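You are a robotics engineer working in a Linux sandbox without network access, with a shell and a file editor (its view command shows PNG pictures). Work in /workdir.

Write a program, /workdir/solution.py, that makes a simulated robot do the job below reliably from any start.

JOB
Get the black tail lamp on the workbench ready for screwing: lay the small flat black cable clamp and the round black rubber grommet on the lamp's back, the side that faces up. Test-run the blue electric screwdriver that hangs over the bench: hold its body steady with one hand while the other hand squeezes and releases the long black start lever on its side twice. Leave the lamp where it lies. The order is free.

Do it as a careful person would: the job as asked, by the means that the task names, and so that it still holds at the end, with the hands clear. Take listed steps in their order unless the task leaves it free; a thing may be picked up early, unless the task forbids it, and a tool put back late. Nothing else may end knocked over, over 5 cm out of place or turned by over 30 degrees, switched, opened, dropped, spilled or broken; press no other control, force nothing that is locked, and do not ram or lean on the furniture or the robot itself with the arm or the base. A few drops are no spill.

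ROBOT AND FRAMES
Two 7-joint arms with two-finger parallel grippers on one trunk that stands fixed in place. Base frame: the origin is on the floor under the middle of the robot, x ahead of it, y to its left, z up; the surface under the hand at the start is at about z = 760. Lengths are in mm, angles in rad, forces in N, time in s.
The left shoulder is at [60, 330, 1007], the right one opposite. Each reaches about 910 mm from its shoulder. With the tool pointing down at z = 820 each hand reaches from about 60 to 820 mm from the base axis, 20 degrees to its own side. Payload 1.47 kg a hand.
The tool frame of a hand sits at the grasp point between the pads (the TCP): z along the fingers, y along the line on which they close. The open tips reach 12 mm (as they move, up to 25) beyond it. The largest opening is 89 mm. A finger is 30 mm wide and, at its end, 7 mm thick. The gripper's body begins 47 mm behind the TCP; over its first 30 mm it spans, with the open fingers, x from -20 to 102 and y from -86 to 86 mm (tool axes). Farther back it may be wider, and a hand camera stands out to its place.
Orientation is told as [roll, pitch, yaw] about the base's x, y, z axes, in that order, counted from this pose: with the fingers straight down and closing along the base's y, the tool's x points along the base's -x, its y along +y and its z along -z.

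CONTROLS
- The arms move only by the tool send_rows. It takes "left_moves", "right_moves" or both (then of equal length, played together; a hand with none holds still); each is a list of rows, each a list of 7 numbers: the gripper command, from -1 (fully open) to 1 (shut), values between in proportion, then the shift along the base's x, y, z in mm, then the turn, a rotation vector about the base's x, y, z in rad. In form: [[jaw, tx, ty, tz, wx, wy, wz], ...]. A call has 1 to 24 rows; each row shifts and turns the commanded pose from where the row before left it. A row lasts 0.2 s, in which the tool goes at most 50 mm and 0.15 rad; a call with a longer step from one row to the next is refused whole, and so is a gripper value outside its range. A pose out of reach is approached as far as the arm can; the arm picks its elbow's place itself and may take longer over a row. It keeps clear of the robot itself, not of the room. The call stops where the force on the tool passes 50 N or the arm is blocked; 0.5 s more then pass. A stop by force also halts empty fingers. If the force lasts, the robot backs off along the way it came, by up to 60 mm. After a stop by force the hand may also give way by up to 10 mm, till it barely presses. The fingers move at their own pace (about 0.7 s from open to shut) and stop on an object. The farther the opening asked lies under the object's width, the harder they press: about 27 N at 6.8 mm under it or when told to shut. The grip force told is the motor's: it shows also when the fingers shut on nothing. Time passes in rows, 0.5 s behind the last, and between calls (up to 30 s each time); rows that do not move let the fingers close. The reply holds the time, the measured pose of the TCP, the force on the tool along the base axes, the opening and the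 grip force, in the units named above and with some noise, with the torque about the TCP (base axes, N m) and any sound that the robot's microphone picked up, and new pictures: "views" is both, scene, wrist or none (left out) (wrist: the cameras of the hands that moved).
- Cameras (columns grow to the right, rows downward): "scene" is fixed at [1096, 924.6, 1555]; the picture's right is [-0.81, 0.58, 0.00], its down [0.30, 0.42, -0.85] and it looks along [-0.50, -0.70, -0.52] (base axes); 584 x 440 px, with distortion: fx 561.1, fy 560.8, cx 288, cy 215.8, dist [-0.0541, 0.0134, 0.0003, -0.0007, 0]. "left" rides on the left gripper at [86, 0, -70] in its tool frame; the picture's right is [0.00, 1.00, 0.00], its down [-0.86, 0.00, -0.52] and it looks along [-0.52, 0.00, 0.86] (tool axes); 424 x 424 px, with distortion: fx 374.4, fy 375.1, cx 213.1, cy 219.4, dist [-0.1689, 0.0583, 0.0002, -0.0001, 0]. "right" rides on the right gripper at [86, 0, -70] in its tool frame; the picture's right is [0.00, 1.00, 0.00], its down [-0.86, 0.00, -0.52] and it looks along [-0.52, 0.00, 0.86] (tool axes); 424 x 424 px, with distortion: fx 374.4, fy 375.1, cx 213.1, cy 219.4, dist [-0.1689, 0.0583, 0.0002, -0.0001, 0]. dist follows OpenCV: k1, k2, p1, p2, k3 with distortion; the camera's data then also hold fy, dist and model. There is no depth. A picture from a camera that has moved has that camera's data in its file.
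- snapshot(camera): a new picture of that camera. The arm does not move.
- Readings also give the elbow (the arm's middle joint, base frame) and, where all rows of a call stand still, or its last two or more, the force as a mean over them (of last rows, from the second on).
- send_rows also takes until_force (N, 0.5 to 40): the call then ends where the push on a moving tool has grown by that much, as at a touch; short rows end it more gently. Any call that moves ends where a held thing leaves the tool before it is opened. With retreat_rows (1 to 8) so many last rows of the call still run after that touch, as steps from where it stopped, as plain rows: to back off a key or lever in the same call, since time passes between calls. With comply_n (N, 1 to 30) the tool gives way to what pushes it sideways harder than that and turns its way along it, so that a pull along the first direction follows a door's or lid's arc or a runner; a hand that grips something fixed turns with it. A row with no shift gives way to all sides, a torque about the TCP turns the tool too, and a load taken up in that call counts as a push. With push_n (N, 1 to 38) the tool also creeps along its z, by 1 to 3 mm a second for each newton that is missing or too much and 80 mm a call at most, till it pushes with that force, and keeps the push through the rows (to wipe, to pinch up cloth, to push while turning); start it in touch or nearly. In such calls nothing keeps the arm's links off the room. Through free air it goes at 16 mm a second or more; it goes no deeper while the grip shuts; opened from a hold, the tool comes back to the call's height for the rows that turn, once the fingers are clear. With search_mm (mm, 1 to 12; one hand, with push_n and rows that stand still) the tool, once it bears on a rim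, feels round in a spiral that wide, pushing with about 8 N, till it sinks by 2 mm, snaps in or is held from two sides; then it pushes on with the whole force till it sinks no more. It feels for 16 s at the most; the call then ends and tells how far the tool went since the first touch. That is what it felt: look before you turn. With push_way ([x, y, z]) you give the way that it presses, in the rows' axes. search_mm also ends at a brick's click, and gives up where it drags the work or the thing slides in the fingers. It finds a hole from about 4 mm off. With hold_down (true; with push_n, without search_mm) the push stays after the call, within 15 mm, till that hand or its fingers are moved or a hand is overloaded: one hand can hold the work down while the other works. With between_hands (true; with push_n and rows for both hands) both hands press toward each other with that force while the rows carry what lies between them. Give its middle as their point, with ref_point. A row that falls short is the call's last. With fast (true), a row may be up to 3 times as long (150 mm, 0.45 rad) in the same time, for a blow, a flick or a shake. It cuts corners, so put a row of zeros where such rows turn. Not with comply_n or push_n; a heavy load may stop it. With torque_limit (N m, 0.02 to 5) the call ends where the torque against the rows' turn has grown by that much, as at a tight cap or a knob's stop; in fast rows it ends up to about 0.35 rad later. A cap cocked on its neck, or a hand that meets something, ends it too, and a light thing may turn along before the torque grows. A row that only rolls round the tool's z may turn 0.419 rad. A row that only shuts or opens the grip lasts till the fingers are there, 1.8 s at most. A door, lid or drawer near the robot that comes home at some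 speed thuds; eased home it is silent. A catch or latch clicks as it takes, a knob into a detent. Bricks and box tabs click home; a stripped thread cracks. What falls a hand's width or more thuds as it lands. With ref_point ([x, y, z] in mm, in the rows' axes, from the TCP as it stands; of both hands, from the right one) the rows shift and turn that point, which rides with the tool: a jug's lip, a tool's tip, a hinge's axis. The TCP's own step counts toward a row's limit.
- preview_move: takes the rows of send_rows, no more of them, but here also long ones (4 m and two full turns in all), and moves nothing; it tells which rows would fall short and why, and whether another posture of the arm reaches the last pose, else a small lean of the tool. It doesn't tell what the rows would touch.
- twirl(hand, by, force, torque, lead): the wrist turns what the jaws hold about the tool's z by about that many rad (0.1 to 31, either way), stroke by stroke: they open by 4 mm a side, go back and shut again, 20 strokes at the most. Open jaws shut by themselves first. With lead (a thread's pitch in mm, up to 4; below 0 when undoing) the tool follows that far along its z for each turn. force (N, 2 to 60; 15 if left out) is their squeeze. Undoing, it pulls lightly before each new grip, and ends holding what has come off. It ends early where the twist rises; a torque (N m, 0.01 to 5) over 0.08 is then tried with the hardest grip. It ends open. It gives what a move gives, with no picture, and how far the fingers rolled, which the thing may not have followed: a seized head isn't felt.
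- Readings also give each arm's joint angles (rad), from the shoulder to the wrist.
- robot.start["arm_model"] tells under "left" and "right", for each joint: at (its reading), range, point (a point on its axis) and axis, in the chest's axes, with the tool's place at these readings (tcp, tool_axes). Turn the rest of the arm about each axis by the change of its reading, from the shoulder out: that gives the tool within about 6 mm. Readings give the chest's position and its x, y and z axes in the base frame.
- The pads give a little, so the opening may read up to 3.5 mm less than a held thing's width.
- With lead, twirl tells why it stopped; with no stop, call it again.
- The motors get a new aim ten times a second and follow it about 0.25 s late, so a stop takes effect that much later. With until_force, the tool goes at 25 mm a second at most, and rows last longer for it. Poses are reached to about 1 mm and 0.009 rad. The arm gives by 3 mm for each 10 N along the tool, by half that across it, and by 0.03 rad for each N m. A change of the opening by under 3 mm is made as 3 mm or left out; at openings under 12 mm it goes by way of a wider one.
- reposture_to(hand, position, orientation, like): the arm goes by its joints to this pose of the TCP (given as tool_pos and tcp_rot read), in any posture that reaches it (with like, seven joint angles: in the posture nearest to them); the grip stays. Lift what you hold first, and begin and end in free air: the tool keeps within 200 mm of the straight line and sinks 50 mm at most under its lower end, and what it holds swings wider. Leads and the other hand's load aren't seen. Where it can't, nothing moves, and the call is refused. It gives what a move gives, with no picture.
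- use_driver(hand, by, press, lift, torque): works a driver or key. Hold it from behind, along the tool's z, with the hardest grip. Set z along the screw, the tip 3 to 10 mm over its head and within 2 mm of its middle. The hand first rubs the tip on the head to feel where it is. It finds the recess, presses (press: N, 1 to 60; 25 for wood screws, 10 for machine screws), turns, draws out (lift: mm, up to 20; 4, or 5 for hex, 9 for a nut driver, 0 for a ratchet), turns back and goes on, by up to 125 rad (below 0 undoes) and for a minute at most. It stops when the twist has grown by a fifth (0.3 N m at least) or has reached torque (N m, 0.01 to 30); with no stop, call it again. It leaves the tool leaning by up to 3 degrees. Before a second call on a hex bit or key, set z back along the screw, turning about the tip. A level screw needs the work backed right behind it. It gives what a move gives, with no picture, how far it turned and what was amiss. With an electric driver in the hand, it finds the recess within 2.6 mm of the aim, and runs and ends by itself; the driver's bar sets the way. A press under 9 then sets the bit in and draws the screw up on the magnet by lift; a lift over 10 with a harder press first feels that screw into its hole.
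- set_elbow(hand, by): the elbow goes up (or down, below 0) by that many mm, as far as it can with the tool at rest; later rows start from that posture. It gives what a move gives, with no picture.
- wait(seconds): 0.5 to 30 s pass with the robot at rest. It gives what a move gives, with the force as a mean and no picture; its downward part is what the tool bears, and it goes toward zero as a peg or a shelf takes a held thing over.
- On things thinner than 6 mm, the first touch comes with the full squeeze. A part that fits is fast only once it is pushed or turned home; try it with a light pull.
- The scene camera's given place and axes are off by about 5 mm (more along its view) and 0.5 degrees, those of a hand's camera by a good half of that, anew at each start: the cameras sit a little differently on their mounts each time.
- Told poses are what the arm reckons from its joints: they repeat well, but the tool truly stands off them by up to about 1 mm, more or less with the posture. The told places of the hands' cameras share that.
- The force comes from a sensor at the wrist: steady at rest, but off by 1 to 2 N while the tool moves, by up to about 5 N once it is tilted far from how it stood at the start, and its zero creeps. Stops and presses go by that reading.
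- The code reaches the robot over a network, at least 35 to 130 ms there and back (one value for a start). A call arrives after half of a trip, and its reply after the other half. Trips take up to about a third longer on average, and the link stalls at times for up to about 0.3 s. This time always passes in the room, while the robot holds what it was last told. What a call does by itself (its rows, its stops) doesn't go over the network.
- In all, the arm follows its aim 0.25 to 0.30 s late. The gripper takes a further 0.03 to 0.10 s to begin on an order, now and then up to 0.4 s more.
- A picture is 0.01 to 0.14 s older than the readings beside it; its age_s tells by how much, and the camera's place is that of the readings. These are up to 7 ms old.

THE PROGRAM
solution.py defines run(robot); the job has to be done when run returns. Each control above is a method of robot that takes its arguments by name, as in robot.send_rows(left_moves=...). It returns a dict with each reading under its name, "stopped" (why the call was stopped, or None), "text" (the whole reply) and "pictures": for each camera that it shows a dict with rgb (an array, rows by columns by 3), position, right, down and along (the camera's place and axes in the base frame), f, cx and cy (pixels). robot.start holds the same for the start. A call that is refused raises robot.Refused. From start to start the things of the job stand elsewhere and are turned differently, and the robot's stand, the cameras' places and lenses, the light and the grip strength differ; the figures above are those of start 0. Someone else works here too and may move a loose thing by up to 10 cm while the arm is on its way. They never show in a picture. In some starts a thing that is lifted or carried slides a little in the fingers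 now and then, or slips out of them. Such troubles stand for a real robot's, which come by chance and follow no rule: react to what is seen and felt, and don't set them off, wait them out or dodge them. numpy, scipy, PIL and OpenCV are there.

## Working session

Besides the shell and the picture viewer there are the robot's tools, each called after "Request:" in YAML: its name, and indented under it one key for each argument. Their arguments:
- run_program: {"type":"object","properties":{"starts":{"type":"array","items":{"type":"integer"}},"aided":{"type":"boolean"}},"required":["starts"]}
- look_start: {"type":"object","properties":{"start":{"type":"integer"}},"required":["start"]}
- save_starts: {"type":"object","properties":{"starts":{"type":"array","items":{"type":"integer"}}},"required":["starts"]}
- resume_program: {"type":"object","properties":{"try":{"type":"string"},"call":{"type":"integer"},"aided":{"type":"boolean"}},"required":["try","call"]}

Start 0 reads:
t: 0.0
left_tool_pos: [390.4, 248.9, 1114.8]
left_tcp_rot: [-0.002, -0.002, 0.002]
left_force: [0.0, 0.0, 0.0]
left_torque: [0.0, 0.0, 0.0]
left_opening: 88.8
left_gripper_force: 0.0
left_joint angles: [1.29, -0.67, -0.691, 2.028, -0.408, 1.653, -2.461]
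left_elbow: [51.1, 484.1, 1261.8]
right_tool_pos: [385.0, -71.2, 1107.5]
right_tcp_rot: [0.0, 0.0, 0.0]
right_force: [0.0, 0.0, 0.0]
right_torque: [0.0, 0.0, 0.0]
right_opening: 88.8
right_gripper_force: 0.1
right_joint angles: [0.675, -0.204, -0.002, 1.855, 0.0, 1.491, -2.468]
right_elbow: [54.1, -335.2, 1305.0]
chest position: [-0.0, 0.0, 1007.0]
chest axes: [[1.0, -0.0002, 0.0], [0.0002, 1.0, 0.0], [0.0, 0.0, 1.0]]
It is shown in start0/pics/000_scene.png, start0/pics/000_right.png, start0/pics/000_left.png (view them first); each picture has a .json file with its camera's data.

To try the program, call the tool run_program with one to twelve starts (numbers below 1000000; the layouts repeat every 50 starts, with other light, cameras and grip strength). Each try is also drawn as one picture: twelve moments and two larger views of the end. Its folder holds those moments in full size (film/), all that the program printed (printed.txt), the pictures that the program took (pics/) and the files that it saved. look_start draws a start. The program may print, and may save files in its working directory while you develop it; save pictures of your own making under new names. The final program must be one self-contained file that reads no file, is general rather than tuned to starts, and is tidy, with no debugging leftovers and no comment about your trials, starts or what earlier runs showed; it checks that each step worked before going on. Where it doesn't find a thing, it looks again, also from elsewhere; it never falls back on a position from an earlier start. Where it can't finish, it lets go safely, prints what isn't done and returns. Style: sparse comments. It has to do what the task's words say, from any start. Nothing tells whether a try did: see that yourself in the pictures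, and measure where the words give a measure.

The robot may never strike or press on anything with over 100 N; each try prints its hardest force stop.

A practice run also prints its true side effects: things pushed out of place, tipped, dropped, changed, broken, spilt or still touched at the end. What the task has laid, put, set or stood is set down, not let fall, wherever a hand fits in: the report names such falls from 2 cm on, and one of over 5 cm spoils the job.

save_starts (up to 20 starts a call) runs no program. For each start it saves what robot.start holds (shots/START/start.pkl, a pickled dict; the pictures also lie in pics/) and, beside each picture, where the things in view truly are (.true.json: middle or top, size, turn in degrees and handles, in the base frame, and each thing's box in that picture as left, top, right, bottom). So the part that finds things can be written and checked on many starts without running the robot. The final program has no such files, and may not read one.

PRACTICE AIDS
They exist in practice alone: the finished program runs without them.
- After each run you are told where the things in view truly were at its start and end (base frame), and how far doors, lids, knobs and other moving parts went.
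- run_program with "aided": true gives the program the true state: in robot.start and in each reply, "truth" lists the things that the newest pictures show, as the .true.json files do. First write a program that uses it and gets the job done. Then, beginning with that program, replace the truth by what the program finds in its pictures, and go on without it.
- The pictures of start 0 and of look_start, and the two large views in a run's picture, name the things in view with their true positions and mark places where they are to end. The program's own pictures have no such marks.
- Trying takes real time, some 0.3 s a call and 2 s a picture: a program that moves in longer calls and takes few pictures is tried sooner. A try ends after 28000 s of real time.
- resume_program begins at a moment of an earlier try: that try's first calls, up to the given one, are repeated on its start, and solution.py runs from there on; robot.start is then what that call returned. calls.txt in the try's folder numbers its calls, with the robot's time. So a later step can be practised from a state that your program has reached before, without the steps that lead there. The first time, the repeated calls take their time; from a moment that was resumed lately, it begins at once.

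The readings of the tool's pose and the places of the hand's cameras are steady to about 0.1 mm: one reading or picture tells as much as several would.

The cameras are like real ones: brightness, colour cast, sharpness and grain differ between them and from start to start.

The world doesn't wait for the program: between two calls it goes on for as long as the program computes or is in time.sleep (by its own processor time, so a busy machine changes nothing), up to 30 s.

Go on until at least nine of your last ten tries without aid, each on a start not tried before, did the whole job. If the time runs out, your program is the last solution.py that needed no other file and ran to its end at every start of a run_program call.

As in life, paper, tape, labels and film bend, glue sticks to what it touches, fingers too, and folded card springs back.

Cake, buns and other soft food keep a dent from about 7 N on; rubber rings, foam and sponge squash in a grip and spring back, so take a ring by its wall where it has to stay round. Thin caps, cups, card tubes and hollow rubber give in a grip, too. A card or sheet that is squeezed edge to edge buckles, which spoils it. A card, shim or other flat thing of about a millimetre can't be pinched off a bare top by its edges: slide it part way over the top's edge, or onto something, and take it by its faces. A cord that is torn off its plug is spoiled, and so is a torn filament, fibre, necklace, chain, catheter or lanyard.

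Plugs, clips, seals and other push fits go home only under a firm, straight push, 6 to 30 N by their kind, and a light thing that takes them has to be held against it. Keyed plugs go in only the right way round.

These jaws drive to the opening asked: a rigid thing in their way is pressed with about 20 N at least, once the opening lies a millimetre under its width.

```bash
cd /workdir; ls -laR . | head -50; cat start0/pics/*.json; nproc; free -g; python3 -c "import cv2, scipy, numpy; print(cv2.__version__, scipy.__version__, numpy.__version__)"; pip list 2>/dev/null
```

```text
.:
total 16
drwxr-xr-x  4 agent agent 4096 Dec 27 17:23 .
drwxr-xr-x 22 root  root  4096 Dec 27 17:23 ..
drwxr-xr-x  2 agent agent 4096 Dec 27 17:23 pics
drwxr-xr-x  3 agent agent 4096 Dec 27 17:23 start0

./pics:
total 8
drwxr-xr-x 2 agent agent 4096 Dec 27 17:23 .
drwxr-xr-x 4 agent agent 4096 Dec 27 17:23 ..

./start0:
total 12
drwxr-xr-x 3 agent agent 4096 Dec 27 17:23 .
drwxr-xr-x 4 agent agent 4096 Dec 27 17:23 ..
drwxr-xr-x 2 agent agent 4096 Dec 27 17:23 pics

./start0/pics:
total 824
drwxr-xr-x 2 agent agent   4096 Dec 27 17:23 .
drwxr-xr-x 3 agent agent   4096 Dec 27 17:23 ..
-rw-r--r-- 1 agent agent    273 Jan  1  1970 000_left.json
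-rw-r--r-- 1 agent agent 260104 Jan  1  1970 000_left.png
-rw-r--r-- 1 agent agent    272 Jan  1  1970 000_right.json
-rw-r--r-- 1 agent agent 201676 Jan  1  1970 000_right.png
-rw-r--r-- 1 agent agent    274 Jan  1  1970 000_scene.json
-rw-r--r-- 1 agent agent 352296 Jan  1  1970 000_scene.png
{"position": [303.7, 248.9, 1184.8], "right": [-0.0015, 1.0, -0.0004], "down": [0.8545, 0.0015, 0.5195], "along": [0.5195, 0.0004, -0.8545], "f": 374.4, "cx": 213.1, "cy": 219.4, "fy": 375.1, "dist": [-0.1689, 0.0583, 0.0002, -0.0001, 0], "model": "radial", "age_s": 0.042}{"position": [299.6, -70.4, 1177.0], "right": [-0.0005, 1.0, 0.0005], "down": [0.8553, 0.0001, 0.5181], "along": [0.5181, 0.0007, -0.8553], "f": 374.4, "cx": 213.1, "cy": 219.4, "fy": 375.1, "dist": [-0.1689, 0.0583, 0.0002, -0.0001, 0], "model": "radial", "age_s": 0.031}{"position": [1096.0, 924.6, 1555.0], "right": [-0.8145, 0.5802, 0.0], "down": [0.301, 0.4226, -0.8549], "along": [-0.496, -0.6963, -0.5189], "f": 561.1, "cx": 288.0, "cy": 215.8, "fy": 560.8, "dist": [-0.0541, 0.0134, 0.0003, -0.0007, 0], "model": "radial", "age_s": 0.052}2
               total        used        free      shared  buff/cache   available
Mem:               3           0           3           0           0           3
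Swap:              0           0           0
4.12.0 1.16.1 2.3.5
```

View /workdir/start0/pics/000_scene.png

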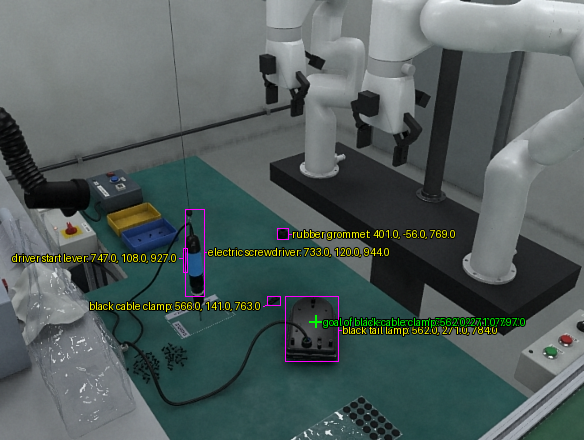

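View /workdir/start0/pics/000_right.png

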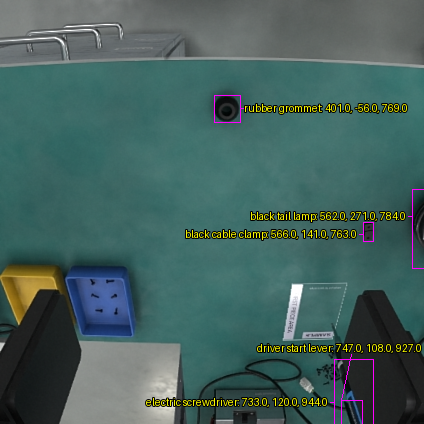

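View /workdir/start0/pics/000_left.png

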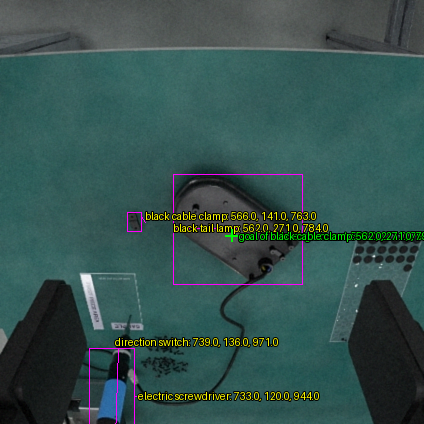

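Request:
save_starts:
  starts: [0,1,2,3,4,5,6,7,8,9,10,11,12,13,14,15,16,17,18,19]

```text
shots/0: start.pkl, pics/000_scene.true.json, pics/000_right.true.json, pics/000_left.true.json
shots/1: start.pkl, pics/000_scene.true.json, pics/000_right.true.json, pics/000_left.true.json
shots/2: start.pkl, pics/000_scene.true.json, pics/000_right.true.json, pics/000_left.true.json
shots/3: start.pkl, pics/000_scene.true.json, pics/000_right.true.json, pics/000_left.true.json
shots/4: start.pkl, pics/000_scene.true.json, pics/000_right.true.json, pics/000_left.true.json
shots/5: start.pkl, pics/000_scene.true.json, pics/000_right.true.json, pics/000_left.true.json
shots/6: start.pkl, pics/000_scene.true.json, pics/000_right.true.json, pics/000_left.true.json
shots/7: start.pkl, pics/000_scene.true.json, pics/000_right.true.json, pics/000_left.true.json
shots/8: start.pkl, pics/000_scene.true.json, pics/000_right.true.json, pics/000_left.true.json
shots/9: start.pkl, pics/000_scene.true.json, pics/000_right.true.json, pics/000_left.true.json
shots/10: start.pkl, pics/000_scene.true.json, pics/000_right.true.json, pics/000_left.true.json
shots/11: start.pkl, pics/000_scene.true.json, pics/000_right.true.json, pics/000_left.true.json
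shots/12: start.pkl, pics/000_scene.true.json, pics/000_right.true.json, pics/000_left.true.json
shots/13: start.pkl, pics/000_scene.true.json, pics/000_right.true.json, pics/000_left.true.json
shots/14: start.pkl, pics/000_scene.true.json, pics/000_right.true.json, pics/000_left.true.json
shots/15: start.pkl, pics/000_scene.true.json, pics/000_right.true.json, pics/000_left.true.json
shots/16: start.pkl, pics/000_scene.true.json, pics/000_right.true.json, pics/000_left.true.json
shots/17: start.pkl, pics/000_scene.true.json, pics/000_right.true.json, pics/000_left.true.json
shots/18: start.pkl, pics/000_scene.true.json, pics/000_right.true.json, pics/000_left.true.json
shots/19: start.pkl, pics/000_scene.true.json, pics/000_right.true.json, pics/000_left.true.json
```

```bash
cd /workdir; ls -R shots/0; cat shots/0/pics/*.true.json; python3 -c "
import pickle,pprint
d=pickle.load(open('shots/0/start.pkl','rb'))
for k,v in d.items():
    if k=='pictures':
        for c,p in v.items():
            print(c,{a:(b if a!='rgb' else b.shape) for a,b in p.items()})
    else: print(k,repr(v))
"
```

```text
shots/0:
pics
start.pkl

shots/0/pics:
000_left.json
000_left.png
000_left.true.json
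000_right.json
000_right.png
000_right.true.json
000_scene.json
000_scene.png
000_scene.true.json
{"time_s": 0.0, "things": [{"name": "rubber grommet", "centre": [401.0, -56.0, 769.0], "size": [28.0, 28.0, 19.0], "yaw": 53.0, "tilt": 0, "foot_top_z": [760.0, 779.0]}, {"name": "black tail lamp", "centre": [562.0, 271.0, 784.0], "size": [100.0, 166.0, 48.0], "yaw": -40.0, "tilt": 0, "foot_top_z": [760.0, 808.0], "box": [173, 174, 302, 284]}, {"name": "black cable clamp", "centre": [566.0, 141.0, 763.0], "size": [11.0, 28.0, 6.0], "yaw": 100.0, "tilt": 0, "foot_top_z": [760.0, 766.0], "box": [127, 212, 141, 231]}, {"name": "electric screwdriver", "centre": [733.0, 120.0, 944.0], "size": [28.0, 27.0, 189.0], "yaw": -95.0, "tilt": 1, "foot_top_z": [850.0, 1039.0], "box": [89, 348, 134, 448]}, {"name": "driver start lever", "centre": [747.0, 108.0, 927.0], "handles": [[748.0, 106.0, 912.0]], "moves": "turns", "axis": [0.67, 0.75, -0.02], "pivot": [745.0, 110.0, 950.0], "now": -0.0, "shut_open": [0.0, 4.0]}, {"name": "direction switch", "centre": [739.0, 136.0, 971.0], "handles": [[740.0, 138.0, 971.0]], "moves": "slides", "axis": [-0.01, -0.02, -1.0], "now": 0.0, "shut_open": [0.0, 7.0], "box": [115, 438, 122, 445]}]}{"time_s": 0.0, "things": [{"name": "rubber grommet", "centre": [401.0, -56.0, 769.0], "size": [28.0, 28.0, 19.0], "yaw": 53.0, "tilt": 0, "foot_top_z": [760.0, 779.0], "box": [214, 95, 240, 122]}, {"name": "black tail lamp", "centre": [562.0, 271.0, 784.0], "size": [100.0, 166.0, 48.0], "yaw": -40.0, "tilt": 0, "foot_top_z": [760.0, 808.0], "box": [412, 189, 442, 268]}, {"name": "black cable clamp", "centre": [566.0, 141.0, 763.0], "size": [11.0, 28.0, 6.0], "yaw": 100.0, "tilt": 0, "foot_top_z": [760.0, 766.0], "box": [363, 222, 373, 241]}, {"name": "electric screwdriver",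 "centre": [733.0, 120.0, 944.0], "size": [28.0, 27.0, 189.0], "yaw": -95.0, "tilt": 1, "foot_top_z": [850.0, 1039.0], "box": [334, 359, 373, 446]}, {"name": "driver start lever", "centre": [747.0, 108.0, 927.0], "handles": [[748.0, 106.0, 912.0]], "moves": "turns", "axis": [0.67, 0.75, -0.02], "pivot": [745.0, 110.0, 950.0], "now": -0.0, "shut_open": [0.0, 4.0], "box": [341, 400, 362, 440]}, {"name": "direction switch", "centre": [739.0, 136.0, 971.0], "handles": [[740.0, 138.0, 971.0]], "moves": "slides", "axis": [-0.01, -0.02, -1.0], "now": 0.0, "shut_open": [0.0, 7.0]}]}{"time_s": 0.0, "things": [{"name": "rubber grommet", "centre": [401.0, -56.0, 769.0], "size": [28.0, 28.0, 19.0], "yaw": 53.0, "tilt": 0, "foot_top_z": [760.0, 779.0], "box": [277, 228, 288, 239]}, {"name": "black tail lamp", "centre": [562.0, 271.0, 784.0], "size": [100.0, 166.0, 48.0], "yaw": -40.0, "tilt": 0, "foot_top_z": [760.0, 808.0], "box": [285, 296, 338, 361]}, {"name": "black cable clamp", "centre": [566.0, 141.0, 763.0], "size": [11.0, 28.0, 6.0], "yaw": 100.0, "tilt": 0, "foot_top_z": [760.0, 766.0], "box": [267, 296, 280, 305]}, {"name": "electric screwdriver", "centre": [733.0, 120.0, 944.0], "size": [28.0, 27.0, 189.0], "yaw": -95.0, "tilt": 1, "foot_top_z": [850.0, 1039.0], "box": [185, 209, 204, 296]}, {"name": "driver start lever", "centre": [747.0, 108.0, 927.0], "handles": [[748.0, 106.0, 912.0]], "moves": "turns", "axis": [0.67, 0.75, -0.02], "pivot": [745.0, 110.0, 950.0], "now": -0.0, "shut_open": [0.0, 4.0], "box": [183, 248, 187, 272]}, {"name": "direction switch", "centre": [739.0, 136.0, 971.0], "handles": [[740.0, 138.0, 971.0]], "moves": "slides", "axis": [-0.01, -0.02, -1.0], "now": 0.0, "shut_open": [0.0, 7.0]}]}stopped None
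text 't: 0.0\nleft_tool_pos: [390.4, 248.9, 1114.8]\nleft_tcp_rot: [-0.002, -0.002, 0.002]\nleft_force: [0.0, 0.0, 0.0]\nleft_torque: [0.0, 0.0, 0.0]\nleft_opening: 88.8\nleft_gripper_force: 0.0\nleft_joint angles: [1.29, -0.67, -0.691, 2.028, -0.408, 1.653, -2.461]\nleft_elbow: [51.1, 484.1, 1261.8]\nright_tool_pos: [385.0, -71.2, 1107.5]\nright_tcp_rot: [0.0, 0.0, 0.0]\nright_force: [0.0, 0.0, 0.0]\nright_torque: [0.0, 0.0, 0.0]\nright_opening: 88.8\nright_gripper_force: 0.1\nright_joint angles: [0.675, -0.204, -0.002, 1.855, 0.0, 1.491, -2.468]\nright_elbow: [54.1, -335.2, 1305.0]\nchest position: [-0.0, 0.0, 1007.0]\nchest axes: [[1.0, -0.0002, 0.0], [0.0002, 1.0, 0.0], [0.0, 0.0, 1.0]]'
t 0.0
left_tool_pos [390.4, 248.9, 1114.8]
left_tcp_rot [-0.002, -0.002, 0.002]
left_force [0.0, 0.0, 0.0]
left_torque [0.0, 0.0, 0.0]
left_opening 88.8
left_gripper_force 0.0
left_joint angles [1.29, -0.67, -0.691, 2.028, -0.408, 1.653, -2.461]
left_elbow [51.1, 484.1, 1261.8]
right_tool_pos [385.0, -71.2, 1107.5]
right_tcp_rot [0.0, 0.0, 0.0]
right_force [0.0, 0.0, 0.0]
right_torque [0.0, 0.0, 0.0]
right_opening 88.8
right_gripper_force 0.1
right_joint angles [0.675, -0.204, -0.002, 1.855, 0.0, 1.491, -2.468]
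right_elbow [54.1, -335.2, 1305.0]
chest position [-0.0, 0.0, 1007.0]
chest axes [[1.0, -0.0002, 0.0], [0.0002, 1.0, 0.0], [0.0, 0.0, 1.0]]
scene {'position': array([1096. ,  924.6, 1555. ]), 'right': array([-0.8145,  0.5802,  0.    ]), 'down': array([ 0.301 ,  0.4226, -0.8549]), 'along': array([-0.496 , -0.6963, -0.5189]), 'f': 561.1, 'cx': 288.0, 'cy': 215.8, 'fy': 560.8, 'dist': array([-0.0541,  0.0134,  0.0003, -0.0007,  0.    ]), 'model': 'radial', 'age_s': 0.052, 'rgb': (440, 584, 3)}
right {'position': array([ 299.6,  -70.4, 1177. ]), 'right': array([-5.e-04,  1.e+00,  5.e-04]), 'down': array([8.553e-01, 1.000e-04, 5.181e-01]), 'along': array([ 5.181e-01,  7.000e-04, -8.553e-01]), 'f': 374.4, 'cx': 213.1, 'cy': 219.4, 'fy': 375.1, 'dist': array([-1.689e-01,  5.830e-02,  2.000e-04, -1.000e-04,  0.000e+00]), 'model': 'radial', 'age_s': 0.031, 'rgb': (424, 424, 3)}
left {'position': array([ 303.7,  248.9, 1184.8]), 'right': array([-1.5e-03,  1.0e+00, -4.0e-04]), 'down': array([0.8545, 0.0015, 0.5195]), 'along': array([ 5.195e-01,  4.000e-04, -8.545e-01]), 'f': 374.4, 'cx': 213.1, 'cy': 219.4, 'fy': 375.1, 'dist': array([-1.689e-01,  5.830e-02,  2.000e-04, -1.000e-04,  0.000e+00]), 'model': 'radial', 'age_s': 0.042, 'rgb': (424, 424, 3)}
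arm_model {'left': {'at': [1.28962, -0.66986, -0.69045, 2.02807, -0.40806, 1.65248, -2.46126], 'range': [[-3.05433, 3.05433], [-2.02458, 2.05949], [-3.05433, 3.05433], [-0.05236, 3.15905], [-3.05433, 3.05433], [-1.65806, 3.10669], [-3.05433, 3.05433]], 'point': [[60.0, 330.0, 0.0], [60.0, 330.0, 0.0], [9.5, 504.8, 229.7], [50.5, 483.6, 254.8], [330.8, 296.8, 354.2], [330.8, 296.8, 354.2], [390.0, 249.0, 257.4]], 'axis': [[0.0, 0.0, -1.0], [0.9608, 0.2774, 0.0], [0.1722, -0.5965, -0.7839], [0.6022, 0.6935, -0.3954], [-0.7755, 0.6259, -0.0833], [0.6281, 0.7782, 0.0001], [-0.0015, 0.0011, 1.0]], 'slides': [False, False, False, False, False, False, False], 'tcp': [390.3, 248.8, 107.6], 'tool_axes': [[-1.0, -0.0012, -0.0014], [-0.0012, 1.0, -0.0011], [0.0015, -0.0011, -1.0]]}, 'right': {'at': [0.67492, -0.20473, -0.00209, 1.85581, -0.00035, 1.49034, -2.46859], 'range': [[-3.05433, 3.05433], [-2.02458, 2.05949], [-3.05433, 3.05433], [-0.05236, 3.15905], [-3.05433, 3.05433], [-1.65806, 3.10669], [-3.05433, 3.05433]], 'point': [[60.0, -330.0, 0.0], [60.0, -330.0, 0.0], [13.5, -367.2, 286.9], [53.7, -335.2, 297.6], [325.6, -118.6, 347.3], [325.6, -118.6, 347.3], [385.0, -71.2, 250.3]], 'axis': [[0.0, 0.0, 1.0], [-0.6248, 0.7808, 0.0], [-0.1588, -0.1271, 0.9791], [-0.6232, 0.7821, 0.0004], [0.7795, 0.6212, -0.0802], [-0.6232, 0.7821, 0.0001], [0.0001, 0.0002, -1.0]], 'slides': [False, False, False, False, False, False, False], 'tcp': [385.0, -71.2, 100.5], 'tool_axes': [[-1.0, 0.0001, -0.0001], [0.0001, 1.0, 0.0002], [0.0001, 0.0002, -1.0]]}}
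```

Request:
save_starts:
  starts: [20,21,22,23,24,25,26,27,28,29,30,31,32,33,34]

```text
shots/20: start.pkl, pics/000_scene.true.json, pics/000_right.true.json, pics/000_left.true.json
shots/21: start.pkl, pics/000_scene.true.json, pics/000_right.true.json, pics/000_left.true.json
shots/22: start.pkl, pics/000_scene.true.json, pics/000_right.true.json, pics/000_left.true.json
shots/23: start.pkl, pics/000_scene.true.json, pics/000_right.true.json, pics/000_left.true.json
shots/24: start.pkl, pics/000_scene.true.json, pics/000_right.true.json, pics/000_left.true.json
shots/25: start.pkl, pics/000_scene.true.json, pics/000_right.true.json, pics/000_left.true.json
shots/26: start.pkl, pics/000_scene.true.json, pics/000_right.true.json, pics/000_left.true.json
shots/27: start.pkl, pics/000_scene.true.json, pics/000_right.true.json, pics/000_left.true.json
shots/28: start.pkl, pics/000_scene.true.json, pics/000_right.true.json, pics/000_left.true.json
shots/29: start.pkl, pics/000_scene.true.json, pics/000_right.true.json, pics/000_left.true.json
shots/30: start.pkl, pics/000_scene.true.json, pics/000_right.true.json, pics/000_left.true.json
shots/31: start.pkl, pics/000_scene.true.json, pics/000_right.true.json, pics/000_left.true.json
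shots/32: start.pkl, pics/000_scene.true.json, pics/000_right.true.json, pics/000_left.true.json
shots/33: start.pkl, pics/000_scene.true.json, pics/000_right.true.json, pics/000_left.true.json
shots/34: start.pkl, pics/000_scene.true.json, pics/000_right.true.json, pics/000_left.true.json
```

```bash
cd /workdir; cat > summ.py <<'E'
import json,pickle,numpy as np,glob
for s in range(50):
    try: d=pickle.load(open(f'shots/{s}/start.pkl','rb'))
    except: continue
    T={}
    for c in ['scene','left','right']:
        for t in json.load(open(f'shots/{s}/pics/000_{c}.true.json'))['things']: T[t['name']]=t
    g=T['rubber grommet'];l=T['black tail lamp'];c=T['black cable clamp'];e=T['electric screwdriver'];v=T['driver start lever'];w=T.get('direction switch')
    ang=np.degrees(np.arctan2(v['handles'][0][1]-e['centre'][1],v['handles'][0][0]-e['centre'][0]))
    I=lambda a:[int(x) for x in a]
    print(s,'G',I(g['centre']),I(g['size']),'L',I(l['centre']),I(l['size']),int(l['yaw']),'C',I(c['centre']),I(c['size']),int(c['yaw']))
    print('      D',I(e['centre']),I(e['size']),int(e['yaw']),'lev',I(v['handles'][0]),I(v['pivot']),int(ang),v['shut_open'],'sw',w and I(w['centre']),'hands',I(d['left_tool_pos']),I(d['right_tool_pos']), 'cam', I(d['pictures']['scene']['position']), d['chest position'], [k for k in T if k not in ['rubber grommet','black tail lamp','black cable clamp','electric screwdriver','driver start lever','direction switch']])
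E
python3 summ.py
```

```text
0 G [401, -56, 769] [28, 28, 19] L [562, 271, 784] [100, 166, 48] -40 C [566, 141, 763] [11, 28, 6] 100
      D [733, 120, 944] [28, 27, 189] -95 lev [748, 106, 912] [745, 110, 950] -43 [0.0, 4.0] sw [739, 136, 971] hands [390, 248, 1114] [385, -71, 1107] cam [1096, 924, 1555] [-0.0, 0.0, 1007.0] []
1 G [504, 137, 769] [28, 28, 19] L [369, 157, 784] [100, 166, 48] 63 C [389, -89, 763] [11, 28, 6] 39
      D [683, 70, 944] [28, 27, 189] -95 lev [698, 56, 912] [695, 59, 950] -43 [0.0, 4.0] sw [689, 86, 971] hands [395, 239, 1125] [377, -101, 1096] cam [914, -263, 1477] [-0.1, -0.2, 1007.0] ['lamp lead', 'white connector', 'connector latch', 'round foam pad', 'torque ring']
2 G [447, 146, 769] [28, 28, 19] L [452, 0, 784] [100, 166, 48] 99 C [568, -383, 763] [11, 28, 6] -155
      D [733, 70, 944] [28, 27, 189] -95 lev [748, 56, 912] [745, 59, 950] -43 [0.0, 4.0] sw None hands [374, 114, 1080] [409, -215, 1056] cam [689, -580, 1632] [-0.1, 0.0, 1007.0] ['connector latch', 'white connector', 'lamp lead', 'blue parts tray', 'yellow parts tray', 'torque ring']
3 G [443, 251, 769] [28, 28, 19] L [498, -36, 784] [100, 166, 48] -175 C [639, 33, 763] [11, 28, 6] 53
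      D [783, 70, 944] [28, 27, 189] -95 lev [798, 56, 912] [795, 59, 950] -43 [0.0, 4.0] sw None hands [383, 259, 1057] [374, -114, 1108] cam [1038, 747, 1719] [-0.0, 0.2, 1006.9] ['lamp lead', 'green start button', 'round foam pad', 'red stop button', 'white connector']
4 G [464, 210, 769] [28, 28, 19] L [560, 45, 784] [100, 166, 48] 173 C [568, -79, 763] [11, 28, 6] 20
      D [735, 71, 944] [28, 27, 189] -96 lev [749, 57, 912] [746, 60, 950] -45 [0.0, 4.0] sw [741, 86, 971] hands [343, 188, 1158] [381, -91, 1059] cam [654, -369, 1577] [0.1, -0.0, 1007.0] ['lamp lead', 'torque ring']
5 G [398, 222, 769] [28, 28, 19] L [429, 1, 784] [100, 166, 48] 37 C [403, -167, 763] [11, 28, 6] 28
      D [733, 70, 944] [28, 27, 189] -95 lev [748, 56, 912] [745, 59, 950] -43 [0.0, 4.0] sw None hands [364, 144, 1114] [422, -188, 1076] cam [813, -413, 1541] [-0.1, 0.1, 1007.0] ['lamp lead', 'white connector', 'blue parts tray']
6 G [432, 320, 769] [28, 28, 19] L [592, -41, 784] [100, 166, 48] -103 C [468, -260, 763] [11, 28, 6] -65
      D [783, 120, 944] [28, 27, 189] -95 lev [798, 106, 912] [795, 109, 950] -43 [0.0, 4.0] sw None hands [434, 158, 1056] [376, -108, 1130] cam [825, -550, 1507] [-0.1, 0.1, 1006.8] ['lamp lead', 'torque ring', 'driver bit', 'white connector']
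7 G [434, 347, 769] [28, 28, 19] L [497, -107, 784] [100, 166, 48] -83 C [379, -160, 763] [11, 28, 6] 127
      D [733, 120, 944] [28, 27, 189] -95 lev [748, 106, 912] [745, 109, 950] -43 [0.0, 4.0] sw [739, 136, 971] hands [337, 198, 1125] [417, -199, 1072] cam [1045, -6, 1562] [0.1, -0.0, 1007.0] ['lamp lead', 'black screw', 'blue parts tray', 'yellow parts tray', 'white connector']
8 G [375, 62, 769] [28, 28, 19] L [607, 73, 784] [100, 166, 48] 50 C [454, -255, 763] [11, 28, 6] 53
      D [733, 70, 944] [28, 27, 189] -95 lev [748, 56, 912] [745, 59, 950] -43 [0.0, 4.0] sw None hands [355, 163, 1129] [374, -113, 1114] cam [771, -567, 1516] [-0.0, -0.0, 1007.0] ['connector latch', 'white connector', 'lamp lead']
9 G [468, 153, 769] [28, 28, 19] L [523, -76, 784] [100, 166, 48] 8 C [545, -328, 763] [11, 28, 6] -66
      D [783, 120, 944] [28, 27, 189] -95 lev [798, 106, 912] [795, 110, 950] -43 [0.0, 4.0] sw None hands [364, 143, 1086] [352, -169, 1108] cam [1237, -956, 2082] [0.1, -0.0, 1006.9] ['lamp lead', 'white connector']
10 G [419, 306, 769] [28, 28, 19] L [598, 197, 784] [100, 166, 48] -43 C [446, -168, 763] [11, 28, 6] -180
      D [733, 70, 944] [28, 27, 189] -95 lev [748, 56, 912] [745, 59, 950] -43 [0.0, 4.0] sw [739, 86, 971] hands [352, 301, 1136] [382, -84, 1114] cam [892, -240, 1602] [-0.0, -0.0, 1007.0] []
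11 G [505, 307, 769] [28, 28, 19] L [542, -52, 784] [100, 166, 48] -113 C [347, -96, 763] [11, 28, 6] 27
      D [683, 70, 944] [28, 27, 189] -95 lev [698, 56, 912] [695, 59, 950] -43 [0.0, 4.0] sw [689, 86, 971] hands [402, 227, 1059] [374, -114, 1111] cam [840, 526, 1506] [0.1, -0.0, 1007.0] ['round foam pad', 'connector latch', 'white connector', 'torque ring']
12 G [477, -126, 769] [28, 28, 19] L [568, 190, 784] [100, 166, 48] 2 C [388, -280, 763] [11, 28, 6] -44
      D [733, 70, 944] [28, 27, 189] -95 lev [748, 56, 912] [745, 59, 950] -43 [0.0, 4.0] sw None hands [353, 168, 1107] [365, -138, 1116] cam [1162, -697, 1647] [-0.2, -0.3, 1007.0] []
13 G [411, 238, 769] [28, 28, 19] L [465, -26, 784] [100, 166, 48] -145 C [529, -364, 763] [11, 28, 6] -58
      D [733, 70, 944] [28, 27, 189] -95 lev [748, 56, 912] [745, 60, 950] -43 [0.0, 4.0] sw None hands [369, 128, 1083] [358, -157, 1113] cam [879, -703, 1378] [-0.1, 0.1, 1007.1] ['lamp lead', 'white connector', 'torque ring']
14 G [552, 278, 769] [28, 28, 19] L [602, -81, 784] [100, 166, 48] 5 C [584, -212, 763] [11, 28, 6] -162
      D [733, 70, 944] [28, 27, 189] -95 lev [748, 56, 912] [745, 59, 950] -43 [0.0, 4.0] sw [739, 86, 971] hands [362, 146, 1133] [363, -146, 1142] cam [714, 661, 1390] [-0.0, -0.1, 1007.1] []
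15 G [589, 75, 769] [28, 28, 19] L [461, 160, 784] [100, 166, 48] 172 C [577, -259, 763] [11, 28, 6] -40
      D [733, 70, 944] [28, 27, 189] -95 lev [748, 56, 912] [745, 59, 950] -43 [0.0, 4.0] sw [739, 86, 971] hands [400, 232, 1068] [376, -110, 1137] cam [991, -221, 1534] [-0.1, 0.1, 1006.9] ['lamp lead', 'white connector', 'connector latch', 'round foam pad']
16 G [385, 120, 769] [28, 28, 19] L [592, 125, 784] [100, 166, 48] 92 C [578, -192, 763] [11, 28, 6] -103
      D [733, 70, 944] [28, 27, 189] -95 lev [748, 56, 912] [745, 59, 950] -43 [0.0, 4.0] sw None hands [339, 194, 1133] [361, -150, 1094] cam [931, -635, 1808] [-0.1, -0.1, 1007.1] ['connector latch', 'white connector', 'lamp lead']
17 G [435, 251, 769] [28, 28, 19] L [417, 7, 784] [100, 166, 48] -159 C [455, -115, 763] [11, 28, 6] -122
      D [733, 120, 944] [28, 27, 189] -95 lev [748, 106, 912] [745, 109, 950] -43 [0.0, 4.0] sw None hands [338, 196, 1116] [379, -96, 1063] cam [487, -597, 1407] [-0.2, -0.1, 1007.0] ['lamp lead', 'white connector', 'blue parts tray']
18 G [584, 286, 769] [28, 28, 19] L [414, -18, 784] [100, 166, 48] -91 C [493, -365, 763] [11, 28, 6] -45
      D [733, 70, 944] [28, 27, 189] -95 lev [748, 56, 912] [745, 59, 950] -43 [0.0, 4.0] sw None hands [351, 172, 1095] [370, -126, 1081] cam [805, -628, 1467] [-0.0, -0.0, 1007.1] ['lamp lead']
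19 G [549, 139, 769] [28, 28, 19] L [397, 72, 784] [100, 166, 48] -86 C [544, -276, 763] [11, 28, 6] -90
      D [683, 120, 944] [28, 27, 189] -95 lev [698, 106, 912] [695, 109, 950] -43 [0.0, 4.0] sw [689, 136, 971] hands [354, 167, 1095] [378, -99, 1088] cam [983, -102, 1566] [-0.3, -0.1, 1007.0] ['lamp lead', 'connector latch', 'white connector', 'torque ring', 'blue parts tray', 'driver bit']
20 G [484, 346, 769] [28, 28, 19] L [524, 145, 784] [100, 166, 48] -33 C [336, 56, 763] [11, 28, 6] -63
      D [683, 70, 944] [28, 27, 189] -95 lev [698, 56, 912] [695, 59, 950] -43 [0.0, 4.0] sw [689, 86, 971] hands [370, 277, 1111] [386, -62, 1102] cam [794, 737, 1351] [0.1, 0.0, 1006.8] ['round foam pad', 'torque ring']
21 G [438, 170, 769] [28, 28, 19] L [644, 1, 784] [100, 166, 48] -37 C [579, -199, 763] [11, 28, 6] 70
      D [783, 70, 944] [28, 27, 189] -95 lev [798, 56, 912] [795, 59, 950] -43 [0.0, 4.0] sw None hands [361, 151, 1156] [418, -196, 1067] cam [1167, 748, 1524] [0.1, -0.2, 1006.9] ['blue parts tray']
22 G [366, 48, 769] [28, 28, 19] L [571, 118, 784] [100, 166, 48] 113 C [494, -188, 763] [11, 28, 6] 96
      D [733, 70, 944] [28, 27, 189] -95 lev [748, 56, 912] [745, 60, 950] -43 [0.0, 4.0] sw [739, 86, 971] hands [356, 164, 1120] [368, -131, 1121] cam [888, 531, 1382] [0.1, -0.1, 1006.8] ['connector latch', 'white connector', 'lamp lead']
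23 G [643, 362, 769] [28, 28, 19] L [457, -125, 784] [100, 166, 48] -177 C [425, 96, 763] [11, 28, 6] -86
      D [783, 120, 944] [28, 27, 189] -95 lev [798, 106, 912] [795, 109, 950] -43 [0.0, 4.0] sw None hands [319, 635, 1053] [366, -136, 1137] cam [953, 747, 1546] [0.0, 0.1, 1007.1] ['green start button', 'red stop button', 'belt speed dial', 'lamp lead', 'white connector', 'round foam pad']
24 G [425, 252, 769] [28, 28, 19] L [524, -10, 784] [100, 166, 48] 13 C [557, -303, 763] [11, 28, 6] 83
      D [783, 70, 944] [28, 27, 189] -95 lev [798, 56, 912] [795, 59, 950] -43 [0.0, 4.0] sw None hands [364, 143, 1145] [362, -145, 1108] cam [1110, -584, 1841] [-0.1, 0.0, 1007.0] ['lamp lead', 'white connector']
25 G [646, 165, 769] [28, 28, 19] L [519, -178, 784] [100, 166, 48] 34 C [608, -304, 763] [11, 28, 6] 44
      D [783, 70, 944] [28, 27, 189] -95 lev [798, 56, 912] [795, 59, 950] -43 [0.0, 4.0] sw None hands [387, 559, 1128] [396, -238, 1083] cam [1078, 505, 1625] [0.2, -0.1, 1006.8] ['lamp lead', 'green start button', 'red stop button', 'white connector', 'belt speed dial']
26 G [624, 309, 769] [28, 28, 19] L [655, 87, 784] [100, 166, 48] 150 C [538, -21, 763] [11, 28, 6] 26
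      D [783, 70, 944] [28, 27, 189] -95 lev [798, 56, 912] [795, 60, 950] -43 [0.0, 4.0] sw None hands [378, 266, 1087] [378, -101, 1119] cam [836, -470, 1362] [-0.1, 0.1, 1007.0] ['green start button', 'round foam pad']
27 G [369, 306, 769] [28, 28, 19] L [414, -168, 784] [100, 166, 48] 145 C [372, -294, 763] [11, 28, 6] 161
      D [683, 70, 944] [28, 27, 189] -95 lev [698, 56, 912] [695, 59, 950] -43 [0.0, 4.0] sw [689, 86, 971] hands [378, 100, 1079] [381, -261, 1060] cam [1051, 274, 1501] [-0.0, -0.1, 1006.9] ['lamp lead', 'white connector', 'blue parts tray', 'torque ring', 'yellow parts tray', 'driver bit']
28 G [445, -122, 769] [28, 28, 19] L [652, 3, 784] [100, 166, 48] 162 C [522, -175, 763] [11, 28, 6] -79
      D [783, 70, 944] [28, 27, 189] -95 lev [798, 56, 912] [795, 59, 950] -43 [0.0, 4.0] sw None hands [437, 151, 1070] [336, -200, 1146] cam [767, -463, 1589] [0.0, -0.0, 1007.1] ['torque ring', 'driver bit', 'lamp lead']
29 G [440, 285, 769] [28, 28, 19] L [426, 150, 784] [100, 166, 48] 152 C [465, -136, 763] [11, 28, 6] -15
      D [733, 70, 944] [28, 27, 189] -95 lev [748, 56, 912] [745, 59, 950] -43 [0.0, 4.0] sw [739, 86, 971] hands [361, 288, 1084] [378, -99, 1116] cam [943, -202, 1541] [-0.2, -0.0, 1007.0] ['lamp lead', 'white connector', 'connector latch', 'round foam pad', 'green start button']
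30 G [493, -54, 769] [28, 28, 19] L [614, -82, 784] [100, 166, 48] -174 C [628, -201, 763] [11, 28, 6] -59
      D [783, 70, 944] [28, 27, 189] -95 lev [798, 56, 912] [795, 60, 950] -43 [0.0, 4.0] sw [789, 86, 971] hands [449, 111, 1049] [355, -163, 1137] cam [1121, -369, 1385] [-0.1, 0.0, 1006.9] ['connector latch', 'white connector', 'lamp lead', 'torque ring', 'driver bit']
31 G [650, 164, 769] [28, 28, 19] L [553, 45, 784] [100, 166, 48] -3 C [579, -309, 763] [11, 28, 6] 162
      D [783, 70, 944] [28, 27, 189] -95 lev [798, 56, 912] [795, 59, 950] -43 [0.0, 4.0] sw [789, 86, 971] hands [423, 187, 1077] [373, -116, 1130] cam [1174, 36, 1428] [0.1, -0.2, 1007.1] ['lamp lead', 'white connector', 'round foam pad', 'torque ring']
32 G [338, -91, 769] [28, 28, 19] L [393, 66, 784] [100, 166, 48] -140 C [404, -166, 763] [11, 28, 6] -152
      D [683, 70, 944] [28, 27, 189] -95 lev [698, 56, 912] [695, 59, 950] -43 [0.0, 4.0] sw None hands [434, 159, 1052] [361, -147, 1095] cam [676, -445, 1585] [-0.0, 0.0, 1007.0] ['lamp lead', 'torque ring', 'white connector', 'driver bit', 'round foam pad']
33 G [320, 134, 769] [28, 28, 19] L [546, 158, 784] [100, 166, 48] -120 C [315, -268, 763] [11, 28, 6] 41
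      D [683, 70, 944] [28, 27, 189] -95 lev [698, 56, 912] [695, 59, 950] -43 [0.0, 4.0] sw [689, 86, 971] hands [392, 245, 1091] [364, -143, 1139] cam [793, -366, 1641] [-0.0, 0.0, 1007.2] ['connector latch', 'white connector', 'lamp lead', 'round foam pad']
34 G [475, 278, 769] [28, 28, 19] L [586, -18, 784] [100, 166, 48] 128 C [574, -145, 763] [11, 28, 6] 106
      D [734, 70, 944] [28, 27, 189] -96 lev [748, 56, 911] [745, 59, 950] -45 [0.0, 4.0] sw [740, 85, 971] hands [363, 145, 1095] [372, -120, 1114] cam [945, 520, 1401] [0.0, 0.0, 1007.0] []
```

```bash
cd /workdir; mkdir -p v; cat > mont.py <<'E'
import sys,pickle,numpy as np,cv2
def mont(ims,cols):
    h=max(i.shape[0] for i in ims);w=max(i.shape[1] for i in ims)
    rows=(len(ims)+cols-1)//cols
    M=np.zeros((rows*h,cols*w,3),np.uint8)
    for k,i in enumerate(ims):
        M[k//cols*h:k//cols*h+i.shape[0],k%cols*w:k%cols*w+i.shape[1]]=i
    return M
if __name__=='__main__':
    cam=sys.argv[1];ss=eval(sys.argv[2]);cols=int(sys.argv[3])
    ims=[]
    for s in ss:
        im=pickle.load(open(f'shots/{s}/start.pkl','rb'))['pictures'][cam]['rgb'][...,::-1].copy()
        cv2.putText(im,str(s),(5,20),0,0.7,(0,255,255),2);ims.append(im)
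    cv2.imwrite(sys.argv[4],mont(ims,cols))
E
python3 mont.py scene "range(9)" 3 v/a.png; python3 mont.py left "range(12)" 4 v/b.png; python3 mont.py right "range(12)" 4 v/c.png
```

```text
(no output)
```

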